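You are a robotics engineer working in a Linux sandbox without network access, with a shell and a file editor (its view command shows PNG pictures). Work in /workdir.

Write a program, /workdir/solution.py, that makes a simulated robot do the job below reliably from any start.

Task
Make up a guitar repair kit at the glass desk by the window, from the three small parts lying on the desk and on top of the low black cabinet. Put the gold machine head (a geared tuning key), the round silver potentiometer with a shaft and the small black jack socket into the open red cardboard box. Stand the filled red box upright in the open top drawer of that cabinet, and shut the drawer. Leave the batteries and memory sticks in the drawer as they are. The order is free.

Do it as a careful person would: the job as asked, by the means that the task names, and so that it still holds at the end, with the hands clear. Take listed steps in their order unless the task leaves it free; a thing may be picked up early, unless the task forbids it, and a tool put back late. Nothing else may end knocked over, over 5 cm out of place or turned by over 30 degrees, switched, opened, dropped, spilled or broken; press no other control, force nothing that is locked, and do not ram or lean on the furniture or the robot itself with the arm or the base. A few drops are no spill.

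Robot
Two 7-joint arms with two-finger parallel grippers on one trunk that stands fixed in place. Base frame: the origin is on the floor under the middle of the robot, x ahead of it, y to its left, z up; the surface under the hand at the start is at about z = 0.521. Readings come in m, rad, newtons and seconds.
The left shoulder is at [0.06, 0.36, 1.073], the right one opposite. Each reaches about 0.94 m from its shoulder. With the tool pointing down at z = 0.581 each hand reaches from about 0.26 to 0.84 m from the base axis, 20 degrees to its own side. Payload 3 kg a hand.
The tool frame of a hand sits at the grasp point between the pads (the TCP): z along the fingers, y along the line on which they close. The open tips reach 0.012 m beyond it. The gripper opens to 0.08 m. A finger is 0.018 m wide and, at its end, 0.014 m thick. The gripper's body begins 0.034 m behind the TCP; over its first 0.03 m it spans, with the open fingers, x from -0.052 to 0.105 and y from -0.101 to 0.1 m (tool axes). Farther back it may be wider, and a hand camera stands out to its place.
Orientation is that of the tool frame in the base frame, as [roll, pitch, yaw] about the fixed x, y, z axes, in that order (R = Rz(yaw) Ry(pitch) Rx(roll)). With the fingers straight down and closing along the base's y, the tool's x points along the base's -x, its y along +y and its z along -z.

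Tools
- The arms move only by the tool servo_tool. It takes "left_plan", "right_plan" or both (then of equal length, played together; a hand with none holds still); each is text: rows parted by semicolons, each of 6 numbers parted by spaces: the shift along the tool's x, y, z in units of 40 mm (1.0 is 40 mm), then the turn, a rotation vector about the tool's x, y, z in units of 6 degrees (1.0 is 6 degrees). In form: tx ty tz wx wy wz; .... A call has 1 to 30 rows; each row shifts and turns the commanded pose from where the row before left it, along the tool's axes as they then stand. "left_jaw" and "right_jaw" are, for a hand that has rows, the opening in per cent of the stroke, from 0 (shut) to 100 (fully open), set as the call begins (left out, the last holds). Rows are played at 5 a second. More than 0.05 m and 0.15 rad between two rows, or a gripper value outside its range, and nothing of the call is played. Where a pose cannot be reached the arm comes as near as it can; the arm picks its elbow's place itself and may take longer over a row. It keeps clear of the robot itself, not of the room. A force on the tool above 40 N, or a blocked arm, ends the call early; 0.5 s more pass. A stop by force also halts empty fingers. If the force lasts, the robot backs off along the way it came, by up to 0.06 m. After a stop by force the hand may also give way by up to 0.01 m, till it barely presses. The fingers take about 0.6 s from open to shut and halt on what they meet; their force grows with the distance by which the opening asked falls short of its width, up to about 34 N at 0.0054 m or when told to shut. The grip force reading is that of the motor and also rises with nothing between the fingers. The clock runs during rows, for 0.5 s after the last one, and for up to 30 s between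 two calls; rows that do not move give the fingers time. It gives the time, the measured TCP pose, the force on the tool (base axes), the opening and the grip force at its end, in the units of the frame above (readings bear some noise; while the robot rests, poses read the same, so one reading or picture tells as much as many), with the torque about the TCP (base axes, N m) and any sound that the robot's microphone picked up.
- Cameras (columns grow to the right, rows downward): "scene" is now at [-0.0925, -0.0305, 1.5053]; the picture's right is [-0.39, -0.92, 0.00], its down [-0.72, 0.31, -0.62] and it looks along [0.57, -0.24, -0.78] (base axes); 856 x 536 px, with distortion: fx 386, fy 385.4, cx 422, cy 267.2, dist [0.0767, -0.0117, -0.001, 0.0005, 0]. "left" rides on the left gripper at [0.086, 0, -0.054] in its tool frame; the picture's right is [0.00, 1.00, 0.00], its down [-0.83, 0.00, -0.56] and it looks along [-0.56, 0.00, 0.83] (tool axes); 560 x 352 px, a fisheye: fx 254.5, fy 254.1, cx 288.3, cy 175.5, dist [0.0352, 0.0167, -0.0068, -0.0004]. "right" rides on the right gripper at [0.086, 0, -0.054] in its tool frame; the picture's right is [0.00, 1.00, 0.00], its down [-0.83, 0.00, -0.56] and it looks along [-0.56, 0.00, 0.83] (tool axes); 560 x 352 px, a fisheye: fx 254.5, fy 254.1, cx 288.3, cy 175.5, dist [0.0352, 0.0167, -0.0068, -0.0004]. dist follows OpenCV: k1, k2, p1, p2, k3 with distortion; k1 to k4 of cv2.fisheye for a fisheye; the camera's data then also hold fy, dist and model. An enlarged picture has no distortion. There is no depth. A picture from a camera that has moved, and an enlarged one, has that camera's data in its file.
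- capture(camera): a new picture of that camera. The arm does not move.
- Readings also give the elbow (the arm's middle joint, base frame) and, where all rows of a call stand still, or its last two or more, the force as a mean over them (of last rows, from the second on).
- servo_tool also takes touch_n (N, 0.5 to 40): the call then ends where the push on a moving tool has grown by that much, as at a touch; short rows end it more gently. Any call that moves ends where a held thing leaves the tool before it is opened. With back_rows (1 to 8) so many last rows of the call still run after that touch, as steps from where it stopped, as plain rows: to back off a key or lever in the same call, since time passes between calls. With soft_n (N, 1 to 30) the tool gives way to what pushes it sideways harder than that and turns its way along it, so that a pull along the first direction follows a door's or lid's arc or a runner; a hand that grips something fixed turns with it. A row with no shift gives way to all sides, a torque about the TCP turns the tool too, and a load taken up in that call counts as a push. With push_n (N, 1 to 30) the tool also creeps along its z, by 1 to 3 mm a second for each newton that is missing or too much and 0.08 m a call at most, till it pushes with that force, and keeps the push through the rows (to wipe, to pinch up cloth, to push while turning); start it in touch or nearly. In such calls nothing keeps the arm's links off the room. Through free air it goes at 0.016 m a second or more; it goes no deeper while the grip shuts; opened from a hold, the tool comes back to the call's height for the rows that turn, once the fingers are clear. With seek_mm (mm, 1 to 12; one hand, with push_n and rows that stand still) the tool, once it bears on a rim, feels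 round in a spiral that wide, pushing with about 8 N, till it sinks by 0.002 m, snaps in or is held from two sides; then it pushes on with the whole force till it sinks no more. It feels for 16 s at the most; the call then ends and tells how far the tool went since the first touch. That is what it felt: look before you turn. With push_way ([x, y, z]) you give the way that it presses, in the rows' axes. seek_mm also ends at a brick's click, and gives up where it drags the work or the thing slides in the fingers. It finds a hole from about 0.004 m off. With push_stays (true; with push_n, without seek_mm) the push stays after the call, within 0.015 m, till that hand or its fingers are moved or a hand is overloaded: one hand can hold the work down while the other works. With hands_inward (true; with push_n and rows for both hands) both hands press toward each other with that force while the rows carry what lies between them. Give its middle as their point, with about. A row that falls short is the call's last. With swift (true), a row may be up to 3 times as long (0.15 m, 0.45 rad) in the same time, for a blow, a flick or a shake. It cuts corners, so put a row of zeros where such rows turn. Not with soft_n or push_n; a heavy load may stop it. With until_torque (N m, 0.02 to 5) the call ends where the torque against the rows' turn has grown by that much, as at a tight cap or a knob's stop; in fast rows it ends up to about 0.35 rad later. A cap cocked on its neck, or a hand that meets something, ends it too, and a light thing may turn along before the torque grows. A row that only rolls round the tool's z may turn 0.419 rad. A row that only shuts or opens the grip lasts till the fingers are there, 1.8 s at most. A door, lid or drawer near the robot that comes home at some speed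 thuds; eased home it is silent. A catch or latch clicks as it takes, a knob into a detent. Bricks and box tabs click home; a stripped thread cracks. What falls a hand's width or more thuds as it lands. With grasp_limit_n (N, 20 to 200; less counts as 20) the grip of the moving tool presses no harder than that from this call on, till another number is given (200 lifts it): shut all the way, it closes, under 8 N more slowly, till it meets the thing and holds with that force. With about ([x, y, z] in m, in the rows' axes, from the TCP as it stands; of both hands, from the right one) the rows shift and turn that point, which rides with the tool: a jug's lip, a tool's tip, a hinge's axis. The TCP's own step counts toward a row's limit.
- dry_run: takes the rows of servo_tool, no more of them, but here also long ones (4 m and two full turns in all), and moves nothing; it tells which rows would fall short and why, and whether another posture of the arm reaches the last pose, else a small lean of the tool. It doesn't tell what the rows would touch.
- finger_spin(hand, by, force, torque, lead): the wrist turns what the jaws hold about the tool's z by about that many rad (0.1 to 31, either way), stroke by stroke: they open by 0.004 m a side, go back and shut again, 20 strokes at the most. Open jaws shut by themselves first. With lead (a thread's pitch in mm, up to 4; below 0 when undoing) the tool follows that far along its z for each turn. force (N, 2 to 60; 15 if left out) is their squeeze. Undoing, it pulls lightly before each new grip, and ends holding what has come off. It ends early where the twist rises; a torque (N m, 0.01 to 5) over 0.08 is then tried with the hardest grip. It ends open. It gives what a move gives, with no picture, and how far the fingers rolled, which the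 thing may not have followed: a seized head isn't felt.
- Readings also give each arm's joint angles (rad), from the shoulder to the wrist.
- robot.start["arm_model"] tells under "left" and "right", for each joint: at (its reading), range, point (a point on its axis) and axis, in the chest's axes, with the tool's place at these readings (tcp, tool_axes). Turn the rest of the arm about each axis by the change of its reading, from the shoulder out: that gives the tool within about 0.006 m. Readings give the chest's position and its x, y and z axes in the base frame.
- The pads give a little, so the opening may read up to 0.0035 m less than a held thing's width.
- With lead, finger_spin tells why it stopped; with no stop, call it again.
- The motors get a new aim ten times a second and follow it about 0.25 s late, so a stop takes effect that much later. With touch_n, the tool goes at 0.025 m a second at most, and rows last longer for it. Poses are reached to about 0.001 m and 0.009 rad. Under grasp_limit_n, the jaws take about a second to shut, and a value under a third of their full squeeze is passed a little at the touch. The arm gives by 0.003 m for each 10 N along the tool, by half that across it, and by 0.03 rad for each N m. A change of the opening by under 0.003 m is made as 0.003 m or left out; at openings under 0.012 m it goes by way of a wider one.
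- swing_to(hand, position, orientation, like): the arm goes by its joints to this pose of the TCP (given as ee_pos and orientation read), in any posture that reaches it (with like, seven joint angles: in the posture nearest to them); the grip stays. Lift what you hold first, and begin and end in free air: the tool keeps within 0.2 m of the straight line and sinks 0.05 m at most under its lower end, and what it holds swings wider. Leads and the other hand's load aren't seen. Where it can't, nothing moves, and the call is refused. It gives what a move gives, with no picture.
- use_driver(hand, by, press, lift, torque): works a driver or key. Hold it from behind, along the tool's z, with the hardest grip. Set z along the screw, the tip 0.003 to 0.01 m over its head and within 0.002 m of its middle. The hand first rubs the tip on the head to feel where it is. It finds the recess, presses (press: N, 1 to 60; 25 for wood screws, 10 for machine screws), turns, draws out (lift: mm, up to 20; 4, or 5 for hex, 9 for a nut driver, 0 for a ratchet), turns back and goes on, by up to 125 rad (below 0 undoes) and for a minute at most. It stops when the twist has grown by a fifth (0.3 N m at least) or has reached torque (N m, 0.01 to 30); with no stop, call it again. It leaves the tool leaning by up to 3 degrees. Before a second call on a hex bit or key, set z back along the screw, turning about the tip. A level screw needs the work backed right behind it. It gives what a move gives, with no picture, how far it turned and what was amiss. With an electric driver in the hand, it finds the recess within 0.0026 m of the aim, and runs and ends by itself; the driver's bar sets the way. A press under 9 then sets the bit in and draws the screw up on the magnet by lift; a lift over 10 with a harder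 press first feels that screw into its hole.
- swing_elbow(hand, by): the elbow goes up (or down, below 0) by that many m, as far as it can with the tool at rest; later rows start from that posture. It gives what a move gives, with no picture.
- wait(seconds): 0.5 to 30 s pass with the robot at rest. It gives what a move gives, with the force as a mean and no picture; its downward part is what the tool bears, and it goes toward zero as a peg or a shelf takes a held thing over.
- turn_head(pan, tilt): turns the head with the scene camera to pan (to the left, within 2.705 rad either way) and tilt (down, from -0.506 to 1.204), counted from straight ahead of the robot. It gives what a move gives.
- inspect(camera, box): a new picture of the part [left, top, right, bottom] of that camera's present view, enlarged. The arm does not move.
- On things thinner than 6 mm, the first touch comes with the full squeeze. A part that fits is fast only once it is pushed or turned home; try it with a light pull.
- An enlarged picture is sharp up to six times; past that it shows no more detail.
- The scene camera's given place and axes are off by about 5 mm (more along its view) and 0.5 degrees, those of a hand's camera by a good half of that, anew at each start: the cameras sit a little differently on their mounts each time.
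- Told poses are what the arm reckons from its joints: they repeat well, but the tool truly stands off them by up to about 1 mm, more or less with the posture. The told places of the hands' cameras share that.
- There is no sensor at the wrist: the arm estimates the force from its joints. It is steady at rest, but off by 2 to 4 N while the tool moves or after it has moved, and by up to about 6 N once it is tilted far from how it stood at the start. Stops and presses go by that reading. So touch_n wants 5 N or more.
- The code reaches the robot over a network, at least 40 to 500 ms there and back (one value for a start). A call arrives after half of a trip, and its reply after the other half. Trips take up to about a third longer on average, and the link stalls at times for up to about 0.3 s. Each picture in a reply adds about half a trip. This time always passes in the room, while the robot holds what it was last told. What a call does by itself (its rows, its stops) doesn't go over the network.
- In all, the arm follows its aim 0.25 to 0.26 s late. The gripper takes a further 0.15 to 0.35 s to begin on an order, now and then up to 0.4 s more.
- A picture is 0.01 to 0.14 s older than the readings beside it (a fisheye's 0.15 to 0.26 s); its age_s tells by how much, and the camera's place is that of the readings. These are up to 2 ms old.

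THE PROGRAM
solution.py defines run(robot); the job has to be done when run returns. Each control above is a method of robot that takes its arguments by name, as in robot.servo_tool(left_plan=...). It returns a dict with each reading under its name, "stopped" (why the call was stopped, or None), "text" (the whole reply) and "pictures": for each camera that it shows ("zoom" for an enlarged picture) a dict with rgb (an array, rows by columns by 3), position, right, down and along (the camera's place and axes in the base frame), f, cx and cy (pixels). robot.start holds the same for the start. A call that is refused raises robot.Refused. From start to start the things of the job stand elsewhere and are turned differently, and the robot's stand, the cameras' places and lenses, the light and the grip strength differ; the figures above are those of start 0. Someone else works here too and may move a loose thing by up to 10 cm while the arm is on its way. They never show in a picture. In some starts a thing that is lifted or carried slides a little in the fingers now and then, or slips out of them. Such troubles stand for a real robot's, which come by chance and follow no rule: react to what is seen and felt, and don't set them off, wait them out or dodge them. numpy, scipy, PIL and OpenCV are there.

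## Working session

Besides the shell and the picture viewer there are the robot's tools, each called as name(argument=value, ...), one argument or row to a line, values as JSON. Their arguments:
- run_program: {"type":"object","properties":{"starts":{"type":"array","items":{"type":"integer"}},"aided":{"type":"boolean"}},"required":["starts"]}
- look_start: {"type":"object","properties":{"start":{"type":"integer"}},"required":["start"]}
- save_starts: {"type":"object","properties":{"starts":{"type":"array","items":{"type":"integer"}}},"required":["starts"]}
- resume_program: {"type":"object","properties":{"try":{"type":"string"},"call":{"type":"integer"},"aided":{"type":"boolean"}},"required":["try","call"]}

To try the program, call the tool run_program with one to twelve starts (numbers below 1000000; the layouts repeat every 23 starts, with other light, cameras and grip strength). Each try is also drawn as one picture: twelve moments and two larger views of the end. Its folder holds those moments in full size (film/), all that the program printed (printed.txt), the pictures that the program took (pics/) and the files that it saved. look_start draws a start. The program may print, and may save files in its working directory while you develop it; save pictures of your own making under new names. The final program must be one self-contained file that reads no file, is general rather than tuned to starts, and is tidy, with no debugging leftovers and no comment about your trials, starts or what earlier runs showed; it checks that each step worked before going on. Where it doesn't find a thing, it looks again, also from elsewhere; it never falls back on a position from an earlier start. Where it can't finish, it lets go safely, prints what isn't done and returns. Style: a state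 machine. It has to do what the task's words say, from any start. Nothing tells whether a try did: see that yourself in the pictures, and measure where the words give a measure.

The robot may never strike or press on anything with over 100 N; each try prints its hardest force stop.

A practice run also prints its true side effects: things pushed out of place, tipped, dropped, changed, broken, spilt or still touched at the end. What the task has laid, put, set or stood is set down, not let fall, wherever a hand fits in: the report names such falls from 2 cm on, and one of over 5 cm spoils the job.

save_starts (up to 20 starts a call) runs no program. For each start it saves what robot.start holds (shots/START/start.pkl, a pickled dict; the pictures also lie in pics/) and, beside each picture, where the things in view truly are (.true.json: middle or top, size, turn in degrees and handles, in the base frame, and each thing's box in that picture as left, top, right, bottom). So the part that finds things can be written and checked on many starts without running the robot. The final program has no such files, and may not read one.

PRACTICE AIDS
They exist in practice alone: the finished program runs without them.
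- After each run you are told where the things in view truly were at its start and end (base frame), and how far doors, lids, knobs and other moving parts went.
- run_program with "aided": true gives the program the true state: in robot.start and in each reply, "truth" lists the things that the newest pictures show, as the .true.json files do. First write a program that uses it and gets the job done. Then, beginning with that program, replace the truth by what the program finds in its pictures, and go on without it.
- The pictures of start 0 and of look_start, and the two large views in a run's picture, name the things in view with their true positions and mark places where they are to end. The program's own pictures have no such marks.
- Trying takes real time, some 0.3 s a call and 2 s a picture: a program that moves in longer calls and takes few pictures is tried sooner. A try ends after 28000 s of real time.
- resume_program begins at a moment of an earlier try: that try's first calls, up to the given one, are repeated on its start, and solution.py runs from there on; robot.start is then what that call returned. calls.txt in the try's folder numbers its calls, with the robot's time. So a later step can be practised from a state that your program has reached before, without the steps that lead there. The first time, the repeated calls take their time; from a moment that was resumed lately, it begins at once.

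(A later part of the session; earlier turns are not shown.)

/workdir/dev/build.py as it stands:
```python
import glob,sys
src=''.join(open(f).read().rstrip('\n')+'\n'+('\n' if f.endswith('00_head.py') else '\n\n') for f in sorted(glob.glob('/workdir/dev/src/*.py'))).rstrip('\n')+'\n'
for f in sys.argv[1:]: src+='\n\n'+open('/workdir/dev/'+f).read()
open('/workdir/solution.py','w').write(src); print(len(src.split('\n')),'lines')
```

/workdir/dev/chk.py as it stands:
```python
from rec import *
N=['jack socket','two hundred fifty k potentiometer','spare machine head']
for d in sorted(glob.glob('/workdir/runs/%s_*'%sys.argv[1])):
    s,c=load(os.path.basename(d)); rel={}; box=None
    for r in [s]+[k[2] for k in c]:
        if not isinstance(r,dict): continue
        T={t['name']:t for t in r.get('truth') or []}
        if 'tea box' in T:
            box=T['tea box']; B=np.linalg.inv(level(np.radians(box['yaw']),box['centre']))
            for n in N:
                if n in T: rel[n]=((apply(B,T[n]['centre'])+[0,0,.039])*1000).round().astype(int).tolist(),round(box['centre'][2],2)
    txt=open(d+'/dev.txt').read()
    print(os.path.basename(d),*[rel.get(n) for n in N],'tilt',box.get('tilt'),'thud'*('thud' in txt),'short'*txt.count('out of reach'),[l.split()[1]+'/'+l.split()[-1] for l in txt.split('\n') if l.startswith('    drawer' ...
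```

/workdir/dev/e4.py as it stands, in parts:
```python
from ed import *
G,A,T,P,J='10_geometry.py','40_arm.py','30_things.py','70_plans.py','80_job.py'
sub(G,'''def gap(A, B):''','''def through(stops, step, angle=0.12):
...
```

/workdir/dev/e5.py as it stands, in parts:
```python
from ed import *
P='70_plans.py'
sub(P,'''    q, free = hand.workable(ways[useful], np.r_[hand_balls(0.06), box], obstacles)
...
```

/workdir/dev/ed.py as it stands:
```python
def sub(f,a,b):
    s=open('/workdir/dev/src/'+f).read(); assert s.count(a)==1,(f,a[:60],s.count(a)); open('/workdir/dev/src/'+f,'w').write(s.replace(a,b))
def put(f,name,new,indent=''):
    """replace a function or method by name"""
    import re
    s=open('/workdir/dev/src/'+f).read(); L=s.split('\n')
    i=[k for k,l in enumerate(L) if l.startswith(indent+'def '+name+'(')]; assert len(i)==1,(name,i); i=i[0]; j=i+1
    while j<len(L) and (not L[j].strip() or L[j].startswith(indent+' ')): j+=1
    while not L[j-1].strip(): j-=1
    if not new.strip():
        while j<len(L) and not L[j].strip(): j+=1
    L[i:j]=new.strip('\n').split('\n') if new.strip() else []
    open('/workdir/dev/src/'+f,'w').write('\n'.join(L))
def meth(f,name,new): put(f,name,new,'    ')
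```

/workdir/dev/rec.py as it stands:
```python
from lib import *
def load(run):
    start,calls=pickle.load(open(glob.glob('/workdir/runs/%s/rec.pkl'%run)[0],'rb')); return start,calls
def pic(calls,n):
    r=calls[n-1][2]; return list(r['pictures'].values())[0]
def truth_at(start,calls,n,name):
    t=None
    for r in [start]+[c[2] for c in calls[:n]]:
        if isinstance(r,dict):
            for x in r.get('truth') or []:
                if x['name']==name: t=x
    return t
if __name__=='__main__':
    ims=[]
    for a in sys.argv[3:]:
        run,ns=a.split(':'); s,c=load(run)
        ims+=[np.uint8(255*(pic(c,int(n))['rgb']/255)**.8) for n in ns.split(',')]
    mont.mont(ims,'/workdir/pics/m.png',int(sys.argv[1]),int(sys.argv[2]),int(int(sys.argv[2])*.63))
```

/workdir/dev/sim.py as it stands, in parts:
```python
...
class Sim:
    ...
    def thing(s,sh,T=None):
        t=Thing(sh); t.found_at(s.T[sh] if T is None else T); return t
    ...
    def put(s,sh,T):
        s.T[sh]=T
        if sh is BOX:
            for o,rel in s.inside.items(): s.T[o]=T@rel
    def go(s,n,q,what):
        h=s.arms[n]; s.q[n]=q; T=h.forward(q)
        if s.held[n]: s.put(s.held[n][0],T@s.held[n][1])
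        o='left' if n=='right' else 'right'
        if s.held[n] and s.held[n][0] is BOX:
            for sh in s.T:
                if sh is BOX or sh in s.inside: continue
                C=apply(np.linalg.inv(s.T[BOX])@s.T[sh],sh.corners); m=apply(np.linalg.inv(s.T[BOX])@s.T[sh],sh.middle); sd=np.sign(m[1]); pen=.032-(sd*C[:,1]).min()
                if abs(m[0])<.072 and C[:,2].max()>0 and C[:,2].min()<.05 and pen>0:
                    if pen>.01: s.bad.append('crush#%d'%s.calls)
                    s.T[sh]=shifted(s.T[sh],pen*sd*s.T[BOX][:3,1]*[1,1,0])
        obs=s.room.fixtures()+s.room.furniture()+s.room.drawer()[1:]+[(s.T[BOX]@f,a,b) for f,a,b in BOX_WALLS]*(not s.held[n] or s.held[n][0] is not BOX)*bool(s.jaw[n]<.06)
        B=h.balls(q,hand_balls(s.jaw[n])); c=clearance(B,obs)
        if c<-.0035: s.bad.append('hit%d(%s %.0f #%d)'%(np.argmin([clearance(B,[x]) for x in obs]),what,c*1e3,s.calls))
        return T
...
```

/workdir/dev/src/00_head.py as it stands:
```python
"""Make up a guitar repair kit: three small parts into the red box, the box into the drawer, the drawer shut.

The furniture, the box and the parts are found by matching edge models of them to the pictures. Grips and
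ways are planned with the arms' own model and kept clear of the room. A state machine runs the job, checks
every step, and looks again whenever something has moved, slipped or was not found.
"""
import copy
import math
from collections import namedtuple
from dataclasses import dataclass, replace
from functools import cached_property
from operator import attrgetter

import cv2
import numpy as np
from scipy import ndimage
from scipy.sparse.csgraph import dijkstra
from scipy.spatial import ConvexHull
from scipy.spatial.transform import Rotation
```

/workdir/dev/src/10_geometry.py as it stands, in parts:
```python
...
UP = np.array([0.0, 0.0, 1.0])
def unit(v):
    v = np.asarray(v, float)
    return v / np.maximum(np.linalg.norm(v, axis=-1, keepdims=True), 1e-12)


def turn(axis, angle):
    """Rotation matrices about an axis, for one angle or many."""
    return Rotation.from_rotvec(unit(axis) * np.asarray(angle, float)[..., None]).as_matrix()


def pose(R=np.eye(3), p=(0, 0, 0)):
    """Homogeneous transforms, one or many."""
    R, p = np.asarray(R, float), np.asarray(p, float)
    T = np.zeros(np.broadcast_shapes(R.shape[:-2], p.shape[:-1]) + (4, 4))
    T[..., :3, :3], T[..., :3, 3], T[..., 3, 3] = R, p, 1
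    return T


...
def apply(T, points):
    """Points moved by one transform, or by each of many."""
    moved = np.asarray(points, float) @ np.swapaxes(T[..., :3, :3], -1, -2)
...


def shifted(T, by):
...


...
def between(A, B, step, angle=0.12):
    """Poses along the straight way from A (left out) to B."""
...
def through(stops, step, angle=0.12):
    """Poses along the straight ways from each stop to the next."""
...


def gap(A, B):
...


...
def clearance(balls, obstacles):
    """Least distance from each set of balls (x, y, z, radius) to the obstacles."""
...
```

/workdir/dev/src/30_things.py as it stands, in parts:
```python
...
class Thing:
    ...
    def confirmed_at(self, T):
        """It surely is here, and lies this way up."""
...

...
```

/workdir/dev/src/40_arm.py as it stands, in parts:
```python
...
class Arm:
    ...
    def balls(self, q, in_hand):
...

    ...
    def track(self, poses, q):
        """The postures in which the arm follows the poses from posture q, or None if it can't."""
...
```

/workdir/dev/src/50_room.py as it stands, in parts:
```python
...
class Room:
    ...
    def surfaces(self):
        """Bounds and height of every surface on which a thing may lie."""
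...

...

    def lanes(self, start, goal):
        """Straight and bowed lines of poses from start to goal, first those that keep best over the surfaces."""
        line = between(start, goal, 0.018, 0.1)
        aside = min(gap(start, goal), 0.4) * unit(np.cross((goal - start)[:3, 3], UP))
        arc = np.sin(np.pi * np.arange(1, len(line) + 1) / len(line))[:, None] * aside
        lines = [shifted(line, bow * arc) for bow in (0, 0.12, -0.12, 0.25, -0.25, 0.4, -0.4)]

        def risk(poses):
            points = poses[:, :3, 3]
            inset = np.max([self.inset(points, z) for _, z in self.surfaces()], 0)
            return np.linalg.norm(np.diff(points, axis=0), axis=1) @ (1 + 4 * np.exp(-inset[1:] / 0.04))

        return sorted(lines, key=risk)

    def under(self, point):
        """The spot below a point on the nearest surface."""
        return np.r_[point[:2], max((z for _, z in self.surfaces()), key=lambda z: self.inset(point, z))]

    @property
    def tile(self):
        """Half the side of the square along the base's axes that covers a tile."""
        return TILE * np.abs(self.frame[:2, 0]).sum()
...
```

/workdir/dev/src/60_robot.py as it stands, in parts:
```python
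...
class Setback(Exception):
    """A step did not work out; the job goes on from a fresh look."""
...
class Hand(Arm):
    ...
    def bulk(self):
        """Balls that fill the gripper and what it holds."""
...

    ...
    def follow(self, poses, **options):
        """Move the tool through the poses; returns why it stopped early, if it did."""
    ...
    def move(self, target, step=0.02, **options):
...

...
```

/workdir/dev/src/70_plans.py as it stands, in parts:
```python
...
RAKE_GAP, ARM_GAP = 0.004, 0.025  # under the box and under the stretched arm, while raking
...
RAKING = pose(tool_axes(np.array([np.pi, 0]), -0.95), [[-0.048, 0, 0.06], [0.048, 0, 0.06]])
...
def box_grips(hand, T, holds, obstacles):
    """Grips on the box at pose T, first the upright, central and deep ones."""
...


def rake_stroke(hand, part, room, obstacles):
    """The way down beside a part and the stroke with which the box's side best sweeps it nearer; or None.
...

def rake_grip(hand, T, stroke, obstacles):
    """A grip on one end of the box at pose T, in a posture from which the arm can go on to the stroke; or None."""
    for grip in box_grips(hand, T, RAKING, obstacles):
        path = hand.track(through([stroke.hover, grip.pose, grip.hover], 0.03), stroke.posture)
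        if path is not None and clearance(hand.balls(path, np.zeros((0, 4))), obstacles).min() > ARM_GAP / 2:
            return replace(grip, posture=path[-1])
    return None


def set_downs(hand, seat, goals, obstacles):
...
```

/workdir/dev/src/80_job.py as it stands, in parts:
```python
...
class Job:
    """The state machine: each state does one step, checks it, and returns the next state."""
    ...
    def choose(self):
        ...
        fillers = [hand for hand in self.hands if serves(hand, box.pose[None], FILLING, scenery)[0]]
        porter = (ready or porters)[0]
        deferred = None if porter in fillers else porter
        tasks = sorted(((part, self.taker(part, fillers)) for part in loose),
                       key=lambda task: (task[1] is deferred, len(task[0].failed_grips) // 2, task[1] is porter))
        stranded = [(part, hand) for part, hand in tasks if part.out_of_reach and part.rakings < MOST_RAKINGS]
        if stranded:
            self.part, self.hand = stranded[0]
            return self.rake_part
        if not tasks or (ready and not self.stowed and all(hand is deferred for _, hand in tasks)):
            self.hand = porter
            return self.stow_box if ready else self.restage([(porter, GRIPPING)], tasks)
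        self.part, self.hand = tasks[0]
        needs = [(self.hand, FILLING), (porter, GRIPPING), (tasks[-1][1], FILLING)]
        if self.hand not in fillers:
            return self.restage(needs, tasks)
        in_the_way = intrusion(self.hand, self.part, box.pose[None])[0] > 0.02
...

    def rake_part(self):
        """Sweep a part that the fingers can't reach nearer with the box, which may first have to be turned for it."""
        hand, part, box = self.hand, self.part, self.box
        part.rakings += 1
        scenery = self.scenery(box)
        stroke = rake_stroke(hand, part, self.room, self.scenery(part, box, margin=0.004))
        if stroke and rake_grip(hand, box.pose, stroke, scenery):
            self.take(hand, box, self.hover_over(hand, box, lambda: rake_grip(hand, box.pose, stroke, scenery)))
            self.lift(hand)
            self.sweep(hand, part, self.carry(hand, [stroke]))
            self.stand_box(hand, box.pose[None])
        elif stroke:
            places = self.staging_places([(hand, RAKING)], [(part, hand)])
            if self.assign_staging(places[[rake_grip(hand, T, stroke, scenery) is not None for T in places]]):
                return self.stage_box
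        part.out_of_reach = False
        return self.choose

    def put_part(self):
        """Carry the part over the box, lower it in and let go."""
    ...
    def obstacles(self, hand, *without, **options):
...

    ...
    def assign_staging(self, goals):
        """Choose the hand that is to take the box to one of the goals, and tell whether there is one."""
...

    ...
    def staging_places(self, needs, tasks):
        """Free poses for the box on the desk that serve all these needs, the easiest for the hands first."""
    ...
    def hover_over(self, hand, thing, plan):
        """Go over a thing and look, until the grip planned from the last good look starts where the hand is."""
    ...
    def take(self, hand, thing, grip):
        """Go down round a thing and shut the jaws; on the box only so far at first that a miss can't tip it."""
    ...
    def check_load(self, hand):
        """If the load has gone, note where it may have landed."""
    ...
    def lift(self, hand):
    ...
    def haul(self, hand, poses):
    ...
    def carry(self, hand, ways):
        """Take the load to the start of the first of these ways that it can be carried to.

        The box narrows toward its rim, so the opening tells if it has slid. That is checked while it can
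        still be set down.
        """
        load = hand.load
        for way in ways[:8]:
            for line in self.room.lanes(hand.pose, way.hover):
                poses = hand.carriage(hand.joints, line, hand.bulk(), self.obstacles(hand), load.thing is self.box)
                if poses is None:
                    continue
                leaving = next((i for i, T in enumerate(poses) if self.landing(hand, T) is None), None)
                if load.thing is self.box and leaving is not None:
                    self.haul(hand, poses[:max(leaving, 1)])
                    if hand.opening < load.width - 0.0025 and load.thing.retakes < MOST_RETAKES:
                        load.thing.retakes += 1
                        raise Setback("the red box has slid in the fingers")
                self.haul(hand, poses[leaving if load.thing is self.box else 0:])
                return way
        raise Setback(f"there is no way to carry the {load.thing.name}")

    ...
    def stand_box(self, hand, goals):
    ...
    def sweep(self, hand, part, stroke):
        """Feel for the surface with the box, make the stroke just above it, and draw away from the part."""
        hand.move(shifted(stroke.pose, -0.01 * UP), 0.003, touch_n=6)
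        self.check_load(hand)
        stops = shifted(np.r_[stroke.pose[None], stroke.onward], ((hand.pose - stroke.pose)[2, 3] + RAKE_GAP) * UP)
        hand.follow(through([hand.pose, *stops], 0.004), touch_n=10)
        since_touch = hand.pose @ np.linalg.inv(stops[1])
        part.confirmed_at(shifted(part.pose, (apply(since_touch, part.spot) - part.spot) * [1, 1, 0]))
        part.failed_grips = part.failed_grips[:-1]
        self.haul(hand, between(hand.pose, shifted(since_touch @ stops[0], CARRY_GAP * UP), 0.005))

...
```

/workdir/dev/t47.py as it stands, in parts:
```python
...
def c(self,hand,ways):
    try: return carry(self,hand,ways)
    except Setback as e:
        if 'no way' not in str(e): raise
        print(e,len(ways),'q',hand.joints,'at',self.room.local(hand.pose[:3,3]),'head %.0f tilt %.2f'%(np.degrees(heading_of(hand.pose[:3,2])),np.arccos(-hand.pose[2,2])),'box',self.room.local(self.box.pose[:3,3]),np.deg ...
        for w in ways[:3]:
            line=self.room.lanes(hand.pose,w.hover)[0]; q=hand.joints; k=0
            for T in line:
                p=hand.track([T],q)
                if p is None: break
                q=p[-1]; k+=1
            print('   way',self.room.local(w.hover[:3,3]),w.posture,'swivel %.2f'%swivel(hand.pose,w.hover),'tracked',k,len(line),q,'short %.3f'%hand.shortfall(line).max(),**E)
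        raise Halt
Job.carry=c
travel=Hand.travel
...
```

```bash
cd /workdir/dev; export OMP_NUM_THREADS=1 OPENBLAS_NUM_THREADS=1; cat > e7.py <<'E'
from ed import *
R,P,J='50_room.py','70_plans.py','80_job.py'
put(P,'rake_grip','''
def rake_grip(hand, T, stroke, obstacles):
    """A grip on one end of the box at pose T, from which the arm can go on to make the stroke; or None."""
    for grip in box_grips(hand, T, RAKING, obstacles):
        path = hand.track(through([grip.pose, stroke.hover, stroke.pose, *stroke.onward], 0.03), grip.posture)
        if path is not None and clearance(hand.balls(path, np.zeros((0, 4))), obstacles).min() > ARM_GAP / 2:
            return grip
    return None
''')
meth(R,'lanes','''
    def lanes(self, start, goal):
        """Straight and bowed lines of poses from start to goal, first those that keep best over the surfaces.

        A wide turn may also be made the other way round.
        """
        line = between(start, goal, 0.018, 0.1)
        done = np.arange(1, len(line) + 1) / len(line)
        arc = np.sin(np.pi * done)[:, None] * min(gap(start, goal), 0.4) * unit(np.cross((goal - start)[:3, 3], UP))
        slew = Rotation.from_matrix(goal[:3, :3] @ start[:3, :3].T).as_rotvec()[2]
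        laps = [0, -np.sign(slew)] if abs(slew) > 2 else [0]
        lines = [pose(turn(UP, 2 * np.pi * lap * done) @ line[:, :3, :3], line[:, :3, 3] + bow * arc)
                 for bow in (0, 0.12, -0.12, 0.25, -0.25, 0.4, -0.4) for lap in laps]

        def risk(poses):
            points = poses[:, :3, 3]
            inset = np.max([self.inset(points, z) for _, z in self.surfaces()], 0)
            return np.linalg.norm(np.diff(points, axis=0), axis=1) @ (1 + 4 * np.exp(-inset[1:] / 0.04))

        return sorted(lines, key=risk)
''')
sub(J,'''        raise Setback(f"there is no way to carry the {load.thing.name}")''','''        load.thing.failed_grips.append(load.grip.pose)
        raise Setback(f"there is no way to carry the {load.thing.name}")''')
meth(J,'rake_part','''
    def rake_part(self):
        """Sweep a part that the fingers can't reach nearer with the box, which may first have to be turned for it."""
        hand, part, box = self.hand, self.part, self.box
        part.rakings += 1
        scenery = self.scenery(box)
        stroke = rake_stroke(hand, part, self.room, self.scenery(part, box, margin=0.004))
        if stroke and rake_grip(hand, box.pose, stroke, scenery):
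            self.take(hand, box, self.hover_over(hand, box, lambda: rake_grip(hand, box.pose, stroke, scenery)))
            self.lift(hand)
            self.sweep(hand, part, self.carry(hand, [stroke]))
            self.stand_box(hand, np.r_[box.pose[None], self.staging_places([(hand, RAKING)], [(part, hand)])])
        elif stroke:
            places = self.staging_places([(hand, RAKING)], [(part, hand)])
            if self.assign_staging(places[[rake_grip(hand, T, stroke, scenery) is not None for T in places]]):
                return self.stage_box
        part.out_of_reach = False
        return self.choose
''')
s=open('sim.py').read()
s=s.replace("if pen>.01: s.bad.append('crush#%d'%s.calls)","if pen>.01: s.bad.append('crush#%d %s'%(s.calls,(np.r_[m,C[:,2].max()]*1e3).round()))")
open('sim.py','w').write(s)
E
python e7.py; python sim.py 3 19 65 8 31 14 12 35 21 30 39 2 2>&1 | sed "s/'pick_part: the [a-z]* hand has no grip on the [a-z ]*'//" | cut -c1-420
```

```text
19 FAIL 23s STAGE:l pick:lj pick:lj rake pick:lp draw pick:lp pick:lj rake STAGE:l pick:lj rake pick:lj rake pick:lj stow:r pick:rm ['far jack 0.991 [0.19 0.53]']  [, 'Not done: the jack socket is not known to be in the box.']
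65 ok 21s STAGE:l pick:lj pick:lj rake pick:lp draw pick:lp pick:lj rake STAGE:l pick:lj draw pick:lj stow:r pick:rm ['far jack 0.973 [0.17 0.52]'] ['crush#80 [-46.  31.   4.  11.]', 'crush#80 [-46.  32.   4.  11.]', 'crush#80 [-47.  33.   4.  11.]'] []
8 ok 17s STAGE:l pick:lj pick:lj rake STAGE:r rake pick:lj pick:lp pick:rm stow:r ['far jack 0.990 [0.23 0.73]']  []
31 ok 19s STAGE:l pick:lj pick:lj rake STAGE:r rake pick:lj draw pick:lj pick:lp stow:r pick:rm ['far jack 1.006 [0.25 0.65]']  []
14 ok 21s STAGE:r pick:lj pick:lj rake STAGE:l rake pick:lj rake pick:lj pick:lp pick:rm stow:r ['far jack 1.022 [0.32 0.72]']  []
12 ok 15s pick:lj pick:lj rake pick:lj pick:lp pick:rm stow:r ['far jack 0.980 [0.32 0.7 ]']  []
35 ok 15s pick:lj pick:lj rake pick:lj pick:lp pick:rm stow:r ['far jack 0.972 [0.31 0.72]']  []
21 ok 19s STAGE:r pick:lj pick:lj rake STAGE:l rake STAGE:l pick:lj pick:lp pick:rm stow:r ['far jack 0.984 [0.23 0.6 ]']  []
30 ok 20s pick:lj pick:lp stow:r pick:rm pick:rm rake STAGE:r rake pick:rm stow:r ['far mach 0.983 [ 0.2  -0.07]'] ['crush#108 [ 53. -51.   4.  31.]', 'crush#108 [ 58. -49.   4.  31.]', 'crush#108 [ 60. -49.   4.  31.]'] []
39 ok 42s pick:lj pick:lp STAGE:l pick:lm pick:lm rake STAGE:l rake rake stow:l pick:lm ['far mach 0.993 [ 0.1  -0.14]']  [, 'rake_part: there is no way to carry the red box', 'put_back: there is no way to carry the red box']
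2 FAIL 30s STAGE:l pick:lj pick:lp pick:rm pick:rm rake pick:rm rake rake stow:r pick:rm rake pick:rm rake pick:rm ['far mach 0.995 [0.16 0.11]'] ['crush#87 [-55. -50.   4.  31.]', 'crush#87 [-57. -50.   4.  31.]'] [, 'rake_part: there is no way to carry the red box', 'Not done: the machine head is not known to be in the box.']
```

```bash
cd /workdir/dev; export OMP_NUM_THREADS=1 OPENBLAS_NUM_THREADS=1; python - <<'E'
from ed import *
sub('80_job.py',"through([hand.pose, *stops], 0.004)","through([hand.pose, *stops], 0.004, 0.03)")
s=open('t47.py').read()
s=s.replace("""        raise Halt
Job""","""            obs=self.obstacles(hand); P=hand.track(line,hand.joints)
            if P is not None:
                B=hand.balls(P,hand.bulk())
                for i,o in enumerate(obs):
                    cc=clearance(B[:,:,None],[o])
                    if cc.min()<.002: k,b=np.unravel_index(cc.argmin(),cc.shape); print('      obs',i,'%.3f'%cc.min(),'step',k,'ball',b,P[k],**E)
        raise Halt
Job""")
open('t47.py','w').write(s)
E
python t47.py 39 2 2>&1 | cut -c1-260
```

```text
-- 39
there is no way to carry the red box 31 q [ 0.31  1.24  0.1   1.03 -1.48  0.75 -1.17] at [ 0.03 -0.09  0.77] head 30 tilt 0.95 box [0.02 0.37 0.75] -106.0
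   way [-0.02  0.35  0.82] [ 0.25  0.15 -0.04  2.52 -1.31  0.99 -0.58] swivel 0.77 tracked 25 25 [ 0.24  0.34 -0.04  2.46 -1.4   0.95 -0.42] short -0.050
      obs 13 -0.009 step 15 ball 106 [ 0.19  0.7  -0.05  1.9  -1.54  0.81 -0.69]
      obs 22 -0.014 step 4 ball 112 [ 0.26  1.06  0.05  1.32 -1.52  0.74 -1.01]
   way [0.04 0.37 0.82] [-0.04  0.64 -0.03  1.67 -0.26  1.75 -0.26] swivel 2.35 tracked 26 26 [-0.19  0.77  0.13  1.65 -0.34  1.67 -0.17] short -0.034
      obs 0 -0.006 step 18 ball 171 [ 0.06  1.08  0.13  1.14 -0.76  1.68 -0.61]
      obs 13 -0.015 step 13 ball 106 [ 0.16  1.16  0.11  1.04 -0.97  1.49 -0.84]
      obs 22 -0.012 step 4 ball 111 [ 0.28  1.18  0.1   1.1  -1.34  0.99 -1.07]
   way [-0.03  0.41  0.82] [-0.08 -0.07  0.04  2.8  -2.08  0.69 -0.44] swivel 0.26 tracked 28 28 [ 0.21  0.19 -0.2   2.73 -2.21  0.77 -0.2 ] short -0.052
      obs 13 -0.011 step 16 ball 118 [ 0.19  0.63 -0.14  2.01 -1.99  0.58 -0.52]
      obs 22 -0.016 step 4 ball 112 [ 0.26  1.04  0.02  1.36 -1.6   0.67 -0.98]
-- 2
there is no way to carry the red box 22 q [0.08 1.22 0.1  1.04 1.87 0.14 1.05] at [0.07 0.04 0.77] head 20 tilt 0.95 box [-0.07  0.33  0.75] -90.0
   way [-0.07  0.28  0.82] [0.07 0.83 0.26 1.47 1.01 0.9  1.12] swivel 1.22 tracked 16 16 [0.21 0.95 0.08 1.4  1.17 0.95 1.  ] short -0.061
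      obs 13 -0.022 step 6 ball 106 [0.13 1.1  0.09 1.22 1.55 0.45 1.12]
      obs 22 -0.015 step 1 ball 120 [0.09 1.19 0.11 1.09 1.82 0.19 1.06]
   way [-0.07  0.28  0.82] [0.07 0.84 0.27 1.46 1.01 0.9  1.12] swivel 1.21 tracked 16 16 [0.21 0.95 0.08 1.39 1.18 0.94 1.01] short -0.061
      obs 13 -0.022 step 6 ball 106 [0.13 1.11 0.09 1.21 1.55 0.45 1.12]
      obs 22 -0.015 step 1 ball 120 [0.09 1.19 0.11 1.09 1.81 0.19 1.06]
   way [-0.07  0.32  0.82] [0.12 0.87 0.28 1.4  1.   0.86 1.17] swivel 1.21 tracked 18 18 [0.27 0.99 0.08 1.33 1.18 0.91 1.05] short -0.060
      obs 13 -0.024 step 6 ball 106 [0.15 1.14 0.08 1.16 1.57 0.41 1.15]
      obs 22 -0.017 step 1 ball 120 [0.09 1.2  0.1  1.08 1.82 0.19 1.07]
```

```bash
cd /workdir/dev; export OMP_NUM_THREADS=1 OPENBLAS_NUM_THREADS=1; python - <<'E'
from ed import *
J='80_job.py'
meth(J,'sweep','''
    def sweep(self, hand, part, stroke):
        """Feel for the surface with the box, make the stroke just above it, and swing back."""
        hand.move(shifted(stroke.pose, -0.01 * UP), 0.003, touch_n=6)
        self.check_load(hand)
        stops = shifted(np.r_[stroke.pose[None], stroke.onward], ((hand.pose - stroke.pose)[2, 3] + RAKE_GAP) * UP)
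        hand.follow(through([hand.pose, *stops], 0.004, 0.03), touch_n=10)
        shift = apply(hand.pose @ np.linalg.inv(stops[1]), part.spot) - part.spot
        part.confirmed_at(shifted(part.pose, shift * [1, 1, 0]))
        part.failed_grips = part.failed_grips[:-1]
        self.haul(hand, between(hand.pose, stroke.hover, 0.008, 0.06))
''')
E
python sim.py 3 65 8 14 12 21 30 39 2 62 53 11 2>&1 | sed "s/'pick_part: the [a-z]* hand has no grip on the [a-z ]*'//" | cut -c1-420
```

```text
65 ok 19s STAGE:l pick:lj pick:lj rake pick:lp draw pick:lp pick:lj rake STAGE:l pick:lj draw pick:lj stow:r pick:rm ['far jack 0.973 [0.17 0.52]']  []
8 ok 16s STAGE:l pick:lj pick:lj rake STAGE:r rake pick:lj pick:lp pick:rm stow:r ['far jack 0.990 [0.23 0.73]']  []
14 ok 20s STAGE:r pick:lj pick:lj rake STAGE:l rake pick:lj rake pick:lj pick:lp pick:rm stow:r ['far jack 1.022 [0.32 0.72]']  []
12 ok 16s pick:lj pick:lj rake pick:lj pick:lp pick:rm stow:r ['far jack 0.980 [0.32 0.7 ]']  []
21 ok 19s STAGE:r pick:lj pick:lj rake STAGE:l rake STAGE:l pick:lj pick:lp pick:rm stow:r ['far jack 0.984 [0.23 0.6 ]']  []
30 ok 20s pick:lj pick:lp stow:r pick:rm pick:rm rake STAGE:r rake pick:rm stow:r ['far mach 0.983 [ 0.2  -0.07]']  []
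39 ok 24s pick:lj pick:lp STAGE:l pick:lm pick:lm rake STAGE:l rake STAGE:l pick:lm stow:l ['far mach 0.993 [ 0.1  -0.14]']  []
2 FAIL 27s STAGE:l pick:lj pick:lp pick:rm pick:rm rake pick:rm rake pick:rm rake pick:rm rake pick:rm stow:r ['far mach 0.995 [0.16 0.11]']  [, 'Not done: the machine head is not known to be in the box.']
62 ok 24s pick:lj pick:lp STAGE:l pick:lm pick:lm rake STAGE:l pick:lm draw pick:lm stow:l ['far mach 1.004 [ 0.22 -0.07]']  []
53 ok 21s pick:lj pick:lp stow:r pick:rm pick:rm rake STAGE:r rake pick:rm stow:r ['far mach 0.985 [ 0.21 -0.08]']  []
11 ok 20s STAGE:l pick:lj pick:lj rake STAGE:l rake pick:lj pick:lp stow:r pick:rm draw pick:rm ['far jack 0.976 [0.22 0.68]']  []
```

```bash
cd /workdir/dev; cat > force1.py <<'E'
_part_grip, _hover_over = part_grip, Job.hover_over
def part_grip(hand, part, obstacles):
    if part.rakings == 0 and np.linalg.norm(part.spot - hand.shoulder) > 0.925: return None
    return _part_grip(hand, part, obstacles)
def _ho(self, hand, thing, plan):
    try: return _hover_over(self, hand, thing, plan)
    except Setback as e:
        if 'no grip' in str(e) and thing is not self.box: thing.out_of_reach = True
        raise
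Job.hover_over = _ho
E
python build.py devtools.py force1.py
```

```text
1974 lines
```

run_program(
  starts=[54,60,53,62],
  aided=true,
)

```text
start 54: the program ran to its end; ended at 554 s after 281 calls; force stops 0; side effects: none; picture: runs/024_start54/film.png
truly, at the start (base frame, m): spare machine head middle [0.918, -0.311, 0.708], turned 13.0 degrees; tea box middle [0.819, 0.026, 0.789], turned -174.0 degrees; two hundred fifty k potentiometer middle [0.787, 0.197, 0.765], turned -44.0 degrees; jack socket middle [0.949, 0.284, 0.758], turned -156.0 degrees; vcab top [0.679, -0.388, 0.521], turned -90.0 degrees; vase cabinet top drawer middle [0.62, -0.388, 0.563], slid to 0.3 (shut 0.0, open 0.328); desk lamp arm middle [1.013, 0.139, 1.136], turned to -0.0 degrees (shut -25.0, open 20.0)
truly, at the end (base frame, m): spare machine head middle [0.909, -0.402, 0.546], turned -49.0 degrees; tea box middle [0.911, -0.39, 0.56], turned -2.0 degrees; vase cabinet top drawer middle [0.92, -0.388, 0.563], slid to -0.0 (shut 0.0, open 0.328)
truly, parts that move: vase cabinet top drawer slides from 0 (shut) to 328 (open) mm: 300 at the start, -0 to 300 on the way, -0 at the end; desk lamp arm turns from -25 (shut) to 20 (open) degrees: -0 at the start, -0 to -0 on the way, -0 at the end; printer power button slides from 0 (shut) to 2 (open) mm: -0 at the start, -0 to -0 on the way, -0 at the end; desk lamp switch turns from -7 (shut) to 7 (open) degrees: 7 at the start, 7 to 7 on the way, 7 at the end; outer tower top drawer slides from 0 (shut) to 296 (open) mm: 0 at the start, 0 to 0 on the way, 0 at the end; inner tower top drawer slides from 0 (shut) to 296 (open) mm: 0 at the start, 0 to 0 on the way, 0 at the end; vase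 cabinet middle drawer slides from 0 (shut) to 328 (open) mm: 0 at the start, 0 to 0 on the way, 0 at the end; vase cabinet lock turns from 0 (shut) to 90 (open) degrees: -0 at the start, -0 to -0 on the way, 0 at the end
pick_part: the left hand has no grip on the jack socket
pick_part: the right hand has no grip on the machine head
The kit is in the drawer and the drawer is shut.

start 60: the program ran to its end; ended at 435 s after 229 calls; force stops 0; side effects: none; picture: runs/024_start60/film.png
truly, at the start (base frame, m): spare machine head middle [0.779, -0.351, 0.708], turned 167.0 degrees; tea box middle [0.796, -0.034, 0.789], turned 164.0 degrees; two hundred fifty k potentiometer middle [0.616, 0.314, 0.765], turned 78.0 degrees; jack socket middle [0.934, 0.263, 0.758], turned 23.0 degrees; vcab top [0.629, -0.438, 0.521], turned -90.0 degrees; vase cabinet top drawer middle [0.57, -0.438, 0.563], slid to 0.3 (shut 0.0, open 0.328); desk lamp arm middle [0.963, 0.089, 1.136], turned to -0.0 degrees (shut -25.0, open 20.0)
truly, at the end (base frame, m): spare machine head middle [0.872, -0.419, 0.542], turned 104.0 degrees; tea box middle [0.864, -0.434, 0.56], turned -1.0 degrees; vase cabinet top drawer middle [0.87, -0.438, 0.563], slid to -0.0 (shut 0.0, open 0.328); computer mouse middle [0.355, 0.725, 0.675], turned 20.0 degrees
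truly, parts that move: vase cabinet top drawer slides from 0 (shut) to 328 (open) mm: 300 at the start, -0 to 300 on the way, -0 at the end; desk lamp arm turns from -25 (shut) to 20 (open) degrees: -0 at the start, -0 to -0 on the way, -0 at the end; printer power button slides from 0 (shut) to 2 (open) mm: -0 at the start, -0 to -0 on the way, -0 at the end; desk lamp switch turns from -7 (shut) to 7 (open) degrees: 7 at the start, 7 to 7 on the way, 7 at the end; outer tower top drawer slides from 0 (shut) to 296 (open) mm: 0 at the start, 0 to 0 on the way, 0 at the end; inner tower top drawer slides from 0 (shut) to 296 (open) mm: 0 at the start, 0 to 0 on the way, 0 at the end; vase cabinet middle drawer slides from 0 (shut) to 328 (open) mm: 0 at the start, 0 to 0 on the way, 0 at the end; vase cabinet lock turns from 0 (shut) to 90 (open) degrees: 0 at the start, 0 to 0 on the way, 0 at the end
stage_box: the red box is not where it was
pick_part: the left hand has no grip on the jack socket
The kit is in the drawer and the drawer is shut.

start 53: the program ran to its end; ended at 230 s after 124 calls; force stops 0; side effects: none; picture: runs/024_start53/film.png
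truly, at the start (base frame, m): spare machine head middle [0.908, -0.389, 0.708], turned 136.0 degrees; tea box middle [0.698, 0.117, 0.789], turned -47.0 degrees; two hundred fifty k potentiometer middle [0.771, 0.319, 0.765], turned 57.0 degrees; jack socket middle [0.7, 0.269, 0.758], turned -153.0 degrees; vcab top [0.679, -0.388, 0.521], turned -90.0 degrees; vase cabinet top drawer middle [0.62, -0.388, 0.563], slid to 0.3 (shut 0.0, open 0.328); desk lamp arm middle [1.013, 0.139, 1.136], turned to -0.0 degrees (shut -25.0, open 20.0)
truly, at the end (base frame, m): spare machine head middle [0.919, -0.366, 0.553], turned 90.0 degrees; tea box middle [0.914, -0.389, 0.56], turned 1.0 degrees; vase cabinet top drawer middle [0.92, -0.388, 0.563], slid to -0.0 (shut 0.0, open 0.328)
truly, parts that move: vase cabinet top drawer slides from 0 (shut) to 328 (open) mm: 300 at the start, -0 to 300 on the way, -0 at the end; desk lamp arm turns from -25 (shut) to 20 (open) degrees: -0 at the start, -0 to -0 on the way, -0 at the end; printer power button slides from 0 (shut) to 2 (open) mm: -0 at the start, -0 to -0 on the way, -0 at the end; desk lamp switch turns from -7 (shut) to 7 (open) degrees: 7 at the start, 7 to 7 on the way, 7 at the end; inner tower top drawer slides from 0 (shut) to 296 (open) mm: 0 at the start, 0 to 0 on the way, 0 at the end; outer tower top drawer slides from 0 (shut) to 296 (open) mm: 0 at the start, 0 to 0 on the way, 0 at the end; vase cabinet lock turns from 0 (shut) to 90 (open) degrees: -0 at the start, -0 to -0 on the way, 0 at the end; vase cabinet middle drawer slides from 0 (shut) to 328 (open) mm: 0 at the start, 0 to 0 on the way, 0 at the end
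The kit is in the drawer and the drawer is shut.

start 62: the program ran to its end; ended at 956 s after 386 calls; force stops 0; side effects: none; picture: runs/024_start62/film.png
truly, at the start (base frame, m): spare machine head middle [0.937, 0.227, 0.708], turned -165.0 degrees; tea box middle [0.534, 0.319, 0.789], turned 174.0 degrees; two hundred fifty k potentiometer middle [0.326, 0.584, 0.765], turned -101.0 degrees; jack socket middle [0.447, 0.668, 0.758], turned 65.0 degrees; vcab top [0.719, 0.1, 0.521], turned -45.0 degrees; vase cabinet top drawer middle [0.678, 0.058, 0.563], slid to 0.3 (shut 0.0, open 0.328); desk lamp arm middle [0.583, 0.708, 1.136], turned to -0.0 degrees (shut -25.0, open 20.0); desk lamp switch middle [0.641, 0.59, 0.791], turned to 7.0 degrees (shut -7.0, open 7.0); desk lamp middle [0.671, 0.62, 0.933], turned 45.0 degrees
truly, at the end (base frame, m): spare machine head middle [0.879, 0.279, 0.549], turned -159.0 degrees; vase cabinet top drawer middle [0.89, 0.27, 0.563], slid to -0.0 (shut 0.0, open 0.328); desk lamp arm middle [0.583, 0.708, 1.136], turned to -0.0 degrees (shut -25.0, open 20.0)
truly, parts that move: vase cabinet top drawer slides from 0 (shut) to 328 (open) mm: 300 at the start, -0 to 300 on the way, -0 at the end; desk lamp arm turns from -25 (shut) to 20 (open) degrees: -0 at the start, -0 to -0 on the way, -0 at the end; desk lamp switch turns from -7 (shut) to 7 (open) degrees: 7 at the start, 7 to 7 on the way, 7 at the end; outer tower top drawer slides from 0 (shut) to 296 (open) mm: 0 at the start, 0 to 0 on the way, 0 at the end; vase cabinet middle drawer slides from 0 (shut) to 328 (open) mm: 0 at the start, 0 to 0 on the way, 0 at the end; printer power button slides from 0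 (shut) to 2 (open) mm: -0 at the start, -0 to -0 on the way, -0 at the end; vase cabinet lock turns from 0 (shut) to 90 (open) degrees: -0 at the start, -0 to -0 on the way, 0 at the end
put_part: the potentiometer does not go into the box
put_part: the potentiometer does not go into the box
put_part: the potentiometer does not go into the box
put_part: the potentiometer does not go into the box
put_part: the potentiometer does not go into the box
pick_part: the left hand has no grip on the machine head
The kit is in the drawer and the drawer is shut.
```

```bash
cd /workdir; cut -c1-170 runs/024_start62/dev.txt | awk '/pick_part left potent/{f=1} f' | sed -n '1,62p'; export OMP_NUM_THREADS=1; cd dev; python chk.py 024; grep -h -A9 "sweep planned" ../runs/024_*/dev.txt | grep -E "sweep|links|expected" | cut -c1-150
```

```text
#40 t=81 pick_part left potentiometer
    #45 match potenti 0.33 span 0.03 v1 r1 [0.323 0.585 0.765] up 1.00 err [-3.  1. -0.] 1
    #48 take left potenti [0.326 0.584 0.782] sweep 0 tilt 0.00 bite 5.6 width 5.3 got 4.9 short -0.446
#48 t=94 put_part  
      truth two hund [0.323, 0.584, 0.779] -102.0 0 
      truth two hund [0.483, 0.462, 0.797] -7.0 0 
      truth two hund [0.556, 0.313, 0.872] 72.0 1 
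    #53 match red box 0.21 span 0.04 v1 r1 [0.535 0.319 0.789] up 1.00 err [ 1.  0. -0.] -1
      truth two hund [0.513, 0.322, 0.872] -94.0 1 
    #56 match red box 0.28 span 0.04 v1 r1 [0.531 0.316 0.789] up 1.00 err [-3. -3. -0.] 0
      truth two hund [0.554, 0.313, 0.871] 72.0 0 
    #59 match red box 0.20 span 0.04 v1 r1 [0.535 0.319 0.789] up 1.00 err [ 1. -0. -0.] -1
      truth two hund [0.512, 0.322, 0.871] -93.0 0 
    #62 match red box 0.29 span 0.04 v1 r1 [0.531 0.316 0.789] up 1.00 err [-3. -3. -0.] 0
      truth two hund [0.533, 0.315, 0.87] -5.0 0 
      truth two hund [0.553, 0.313, 0.871] 72.0 0 
    #66 match red box 0.20 span 0.04 v1 r1 [0.535 0.319 0.789] up 1.00 err [ 1.  0. -0.] -1
      truth two hund [0.512, 0.322, 0.871] -94.0 0 
    #69 match red box 0.28 span 0.04 v1 r1 [0.532 0.316 0.789] up 1.00 err [-2. -3. -0.] 0
   SETBACK the potentiometer does not go into the box
#69 t=149 recover  
      truth two hund [0.323, 0.585, 0.778] -102.0 1 
      truth two hund [0.324, 0.586, 0.765] -103.0 0 
   #71 servo_tool stopped in row 6 (left hand): the force on the tool changed by as much as was asked; the c [] [0.3267, 0.5851, 0.7826] 0.0049
#74 t=159 pick_part left potentiometer
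    #79 match potenti 0.33 span 0.03 v1 r1 [0.321 0.586 0.765] up 1.00 err [-3. -0. -0.] 1
    #82 take left potenti [0.323 0.585 0.782] sweep 0 tilt 0.00 bite 5.6 width 5.3 got 7.5 short -0.447
#82 t=170 put_part  
      truth two hund [0.321, 0.586, 0.779] -103.0 1 
      truth two hund [0.474, 0.47, 0.793] -5.0 0 
      truth two hund [0.553, 0.312, 0.869] 87.0 0 
    #87 match red box 0.21 span 0.04 v1 r1 [0.534 0.32  0.789] up 1.00 err [ 0.  1. -0.] -1
      truth two hund [0.53, 0.315, 0.869] -9.0 1 
      truth two hund [0.511, 0.323, 0.871] -93.0 1 
    #91 match red box 0.28 span 0.04 v1 r1 [0.531 0.315 0.789] up 1.00 err [-3. -4. -0.] 0
      truth two hund [0.534, 0.315, 0.871] 2.0 1 
      truth two hund [0.554, 0.312, 0.871] 87.0 1 
    #95 match red box 0.21 span 0.04 v1 r1 [0.534 0.32  0.789] up 1.00 err [ 0.  1. -0.] -1
      truth two hund [0.531, 0.316, 0.871] -9.0 1 
      truth two hund [0.511, 0.322, 0.871] -93.0 1 
    #99 match red box 0.28 span 0.04 v1 r1 [0.531 0.316 0.789] up 1.00 err [-3. -3. -0.] 0
      truth two hund [0.533, 0.316, 0.871] 2.0 1 
      truth two hund [0.553, 0.313, 0.871] 86.0 1 
    #103 match red box 0.21 span 0.04 v1 r1 [0.535 0.32  0.789] up 1.00 err [ 1.  1. -0.] -1
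      truth two hund [0.531, 0.316, 0.871] -9.0 1 
      truth two hund [0.512, 0.322, 0.871] -93.0 1 
    #107 match red box 0.29 span 0.04 v1 r1 [0.531 0.316 0.789] up 1.00 err [-3. -3. -0.] 0
   SETBACK the potentiometer does not go into the box
#107 t=230 recover  
      truth two hund [0.322, 0.588, 0.781] -104.0 1 
      truth two hund [0.322, 0.588, 0.765] -105.0 0 
   #109 servo_tool stopped in row 7 (left hand): the force on the tool changed by as much as was asked; the c [] [0.3247, 0.5866, 0.7808] 0.0075
#112 t=238 pick_part left potentiometer
    #117 match potenti 0.33 span 0.03 v1 r1 [0.319 0.588 0.765] up 1.00 err [-3.  0. -0.] 1
    #120 take left potenti [0.322 0.587 0.782] sweep 0 tilt 0.00 bite 5.6 width 5.3 got 4.9 short -0.447
#120 t=249 put_part  
      truth two hund [0.319, 0.588, 0.779] -105.0 1 
      truth two hund [0.483, 0.46, 0.797] -5.0 1 
      truth two hund [0.554, 0.313, 0.872] 73.0 1 
    #125 match red box 0.20 span 0.04 v1 r1 [0.535 0.319 0.789] up 1.00 err [ 1. -0. -0.] -1
      truth two hund [0.511, 0.323, 0.871] -92.0 0 
    #128 match red box 0.29 span 0.04 v1 r1 [0.531 0.316 0.789] up 1.00 err [-3. -3. -0.] 0
024_start53 ([11, 0, 13], 0.56) ([-20, 2, 18], 0.56) ([5, 23, 32], 0.56) tilt 0   ['0.296/0.298', '0/0.0'] t=191
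024_start54 ([-18, 9, 11], 0.56) ([28, 10, 18], 0.56) ([-2, -12, 25], 0.56) tilt 0   ['0.302/0.306', '0/0.018000000000000002'] t=450
024_start60 ([-18, -7, 11], 0.56) ([18, -4, 18], 0.56) ([8, 15, 21], 0.56) tilt 0   ['0.294/0.302', '0.001/0.002'] t=382
024_start62 ([22, 4, 11], 0.56) ([-16, 2, 18], 0.79) ([-2, -14, 28], 0.56) tilt 0   ['0.298/0.28200000000000003', '0.002/0.008'] t=714
    #91 sweep planned [ 0.21  1.   -0.05  1.6   0.07 -0.41 -3.13] is [ 0.04  1.    0.08  1.19 -2.58  0.   -0.64] links 0.137
        servo_tool [0.8491, 0.2331, 0.8112] [ 0.01  1.06  0.12  1.17 -2.62  0.04 -0.64] links 0.107 [1.3, 3.0, -2.1] 0.0642
        wait [0.8491, 0.2331, 0.8112] [ 0.01  1.06  0.12  1.17 -2.62  0.04 -0.64] links 0.107 [1.8, 3.2, -2.3] 0.0642
    #190 sweep planned [-0.22  1.1   0.15  1.63 -0.28 -0.51 -3.16] is [ 0.02  1.   -0.02  1.36  2.56  0.19  0.52] links 0.153
    #101 sweep planned [ 0.62  1.08 -0.45  1.58  0.35 -0.31 -2.89] is [ 0.4   1.   -0.37  1.28 -1.99  0.02 -0.76] links 0.136
        servo_tool [0.8439, 0.1964, 0.8096] [ 0.37  1.05 -0.3   1.23 -2.11  0.07 -0.66] links 0.105 [1.4, -0.1, 1.9] 0.0645
        wait [0.8427, 0.1965, 0.8094] [ 0.36  1.05 -0.3   1.24 -2.12  0.07 -0.65] links 0.105 [1.5, -0.6, 2.1] 0.0645
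        servo_tool [0.8618, 0.2057, 0.813] [ 0.42  1.12 -0.18  1.15 -1.12  0.76 -1.19] links 0.093 [-0.5, 0.5, 1.6] 0.0645
        servo_tool [0.8424, 0.1965, 0.8395] [ 0.4   0.99 -0.36  1.29 -2.    0.03 -0.75] links 0.136 [2.0, -0.1, -0.5] 0.0645
    #295 sweep planned [ 0.68  1.31 -0.64  1.12 -0.72  0.27 -1.43] is [ 0.23  1.22  0.14  1.05 -1.61  0.61 -1.22] links 0.116
        servo_tool [0.8711, 0.1325, 0.7497] [ 0.24  1.3   0.13  0.98 -1.62  0.6  -1.2 ] links 0.098 [4.2, 1.5, -0.8] 0.0644
```

```bash
cd /workdir/dev; ls; ls src; wc -l src/*; cat build.py; cat ed.py
```

```text
base.py
build.py
cand0.pkl
cand1.pkl
chk.py
collect.py
devtools.py
drop.py
e1.py
e2.py
e3.py
e4.py
e5.py
e6.py
e7.py
ed.py
exp1.py
exp2.py
exp3.py
final_v1.py
force1.py
helper.py
lib.py
m111.png
o.txt
o0.txt
o1.txt
rec.py
replay.py
resume1.py
room0.py
rows.pkl
shapes0.py
sim.py
simall.sh
src
src_bak1
src_bak2
state_010_start16_64.pkl
state_010_start19_73.pkl
state_010_start5_75.pkl
t1.py
t10.py
t11.py
t12.py
t13.py
t14.py
t15.py
t16.py
t17.py
t18.py
t19.py
t2.py
t20.py
t21.py
t22.py
t23.py
t24.py
t25.py
t26.py
t27.py
t28.py
t29.py
t3.py
t30.py
t31.py
t32.py
t33.py
t34.py
t35.py
t36.py
t37.py
t38.py
t39.py
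t4.py
t40.py
t41.py
t42.py
t43.py
t44.py
t45.py
t46.py
t47.py
t5.py
t6.py
t7.py
t8.py
t9.py
00_head.py
10_geometry.py
20_pictures.py
30_things.py
40_arm.py
50_room.py
60_robot.py
70_plans.py
80_job.py
   20 src/00_head.py
  121 src/10_geometry.py
  147 src/20_pictures.py
  208 src/30_things.py
  207 src/40_arm.py
  147 src/50_room.py
  125 src/60_robot.py
  237 src/70_plans.py
  666 src/80_job.py
 1878 total
import glob,sys
src=''.join(open(f).read().rstrip('\n')+'\n'+('\n' if f.endswith('00_head.py') else '\n\n') for f in sorted(glob.glob('/workdir/dev/src/*.py'))).rstrip('\n')+'\n'
for f in sys.argv[1:]: src+='\n\n'+open('/workdir/dev/'+f).read()
open('/workdir/solution.py','w').write(src); print(len(src.split('\n')),'lines')
def sub(f,a,b):
    s=open('/workdir/dev/src/'+f).read(); assert s.count(a)==1,(f,a[:60],s.count(a)); open('/workdir/dev/src/'+f,'w').write(s.replace(a,b))
def put(f,name,new,indent=''):
    """replace a function or method by name"""
    import re
    s=open('/workdir/dev/src/'+f).read(); L=s.split('\n')
    i=[k for k,l in enumerate(L) if l.startswith(indent+'def '+name+'(')]; assert len(i)==1,(name,i); i=i[0]; j=i+1
    while j<len(L) and (not L[j].strip() or L[j].startswith(indent+' ')): j+=1
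    while not L[j-1].strip(): j-=1
    if not new.strip():
        while j<len(L) and not L[j].strip(): j+=1
    L[i:j]=new.strip('\n').split('\n') if new.strip() else []
    open('/workdir/dev/src/'+f,'w').write('\n'.join(L))
def meth(f,name,new): put(f,name,new,'    ')
```

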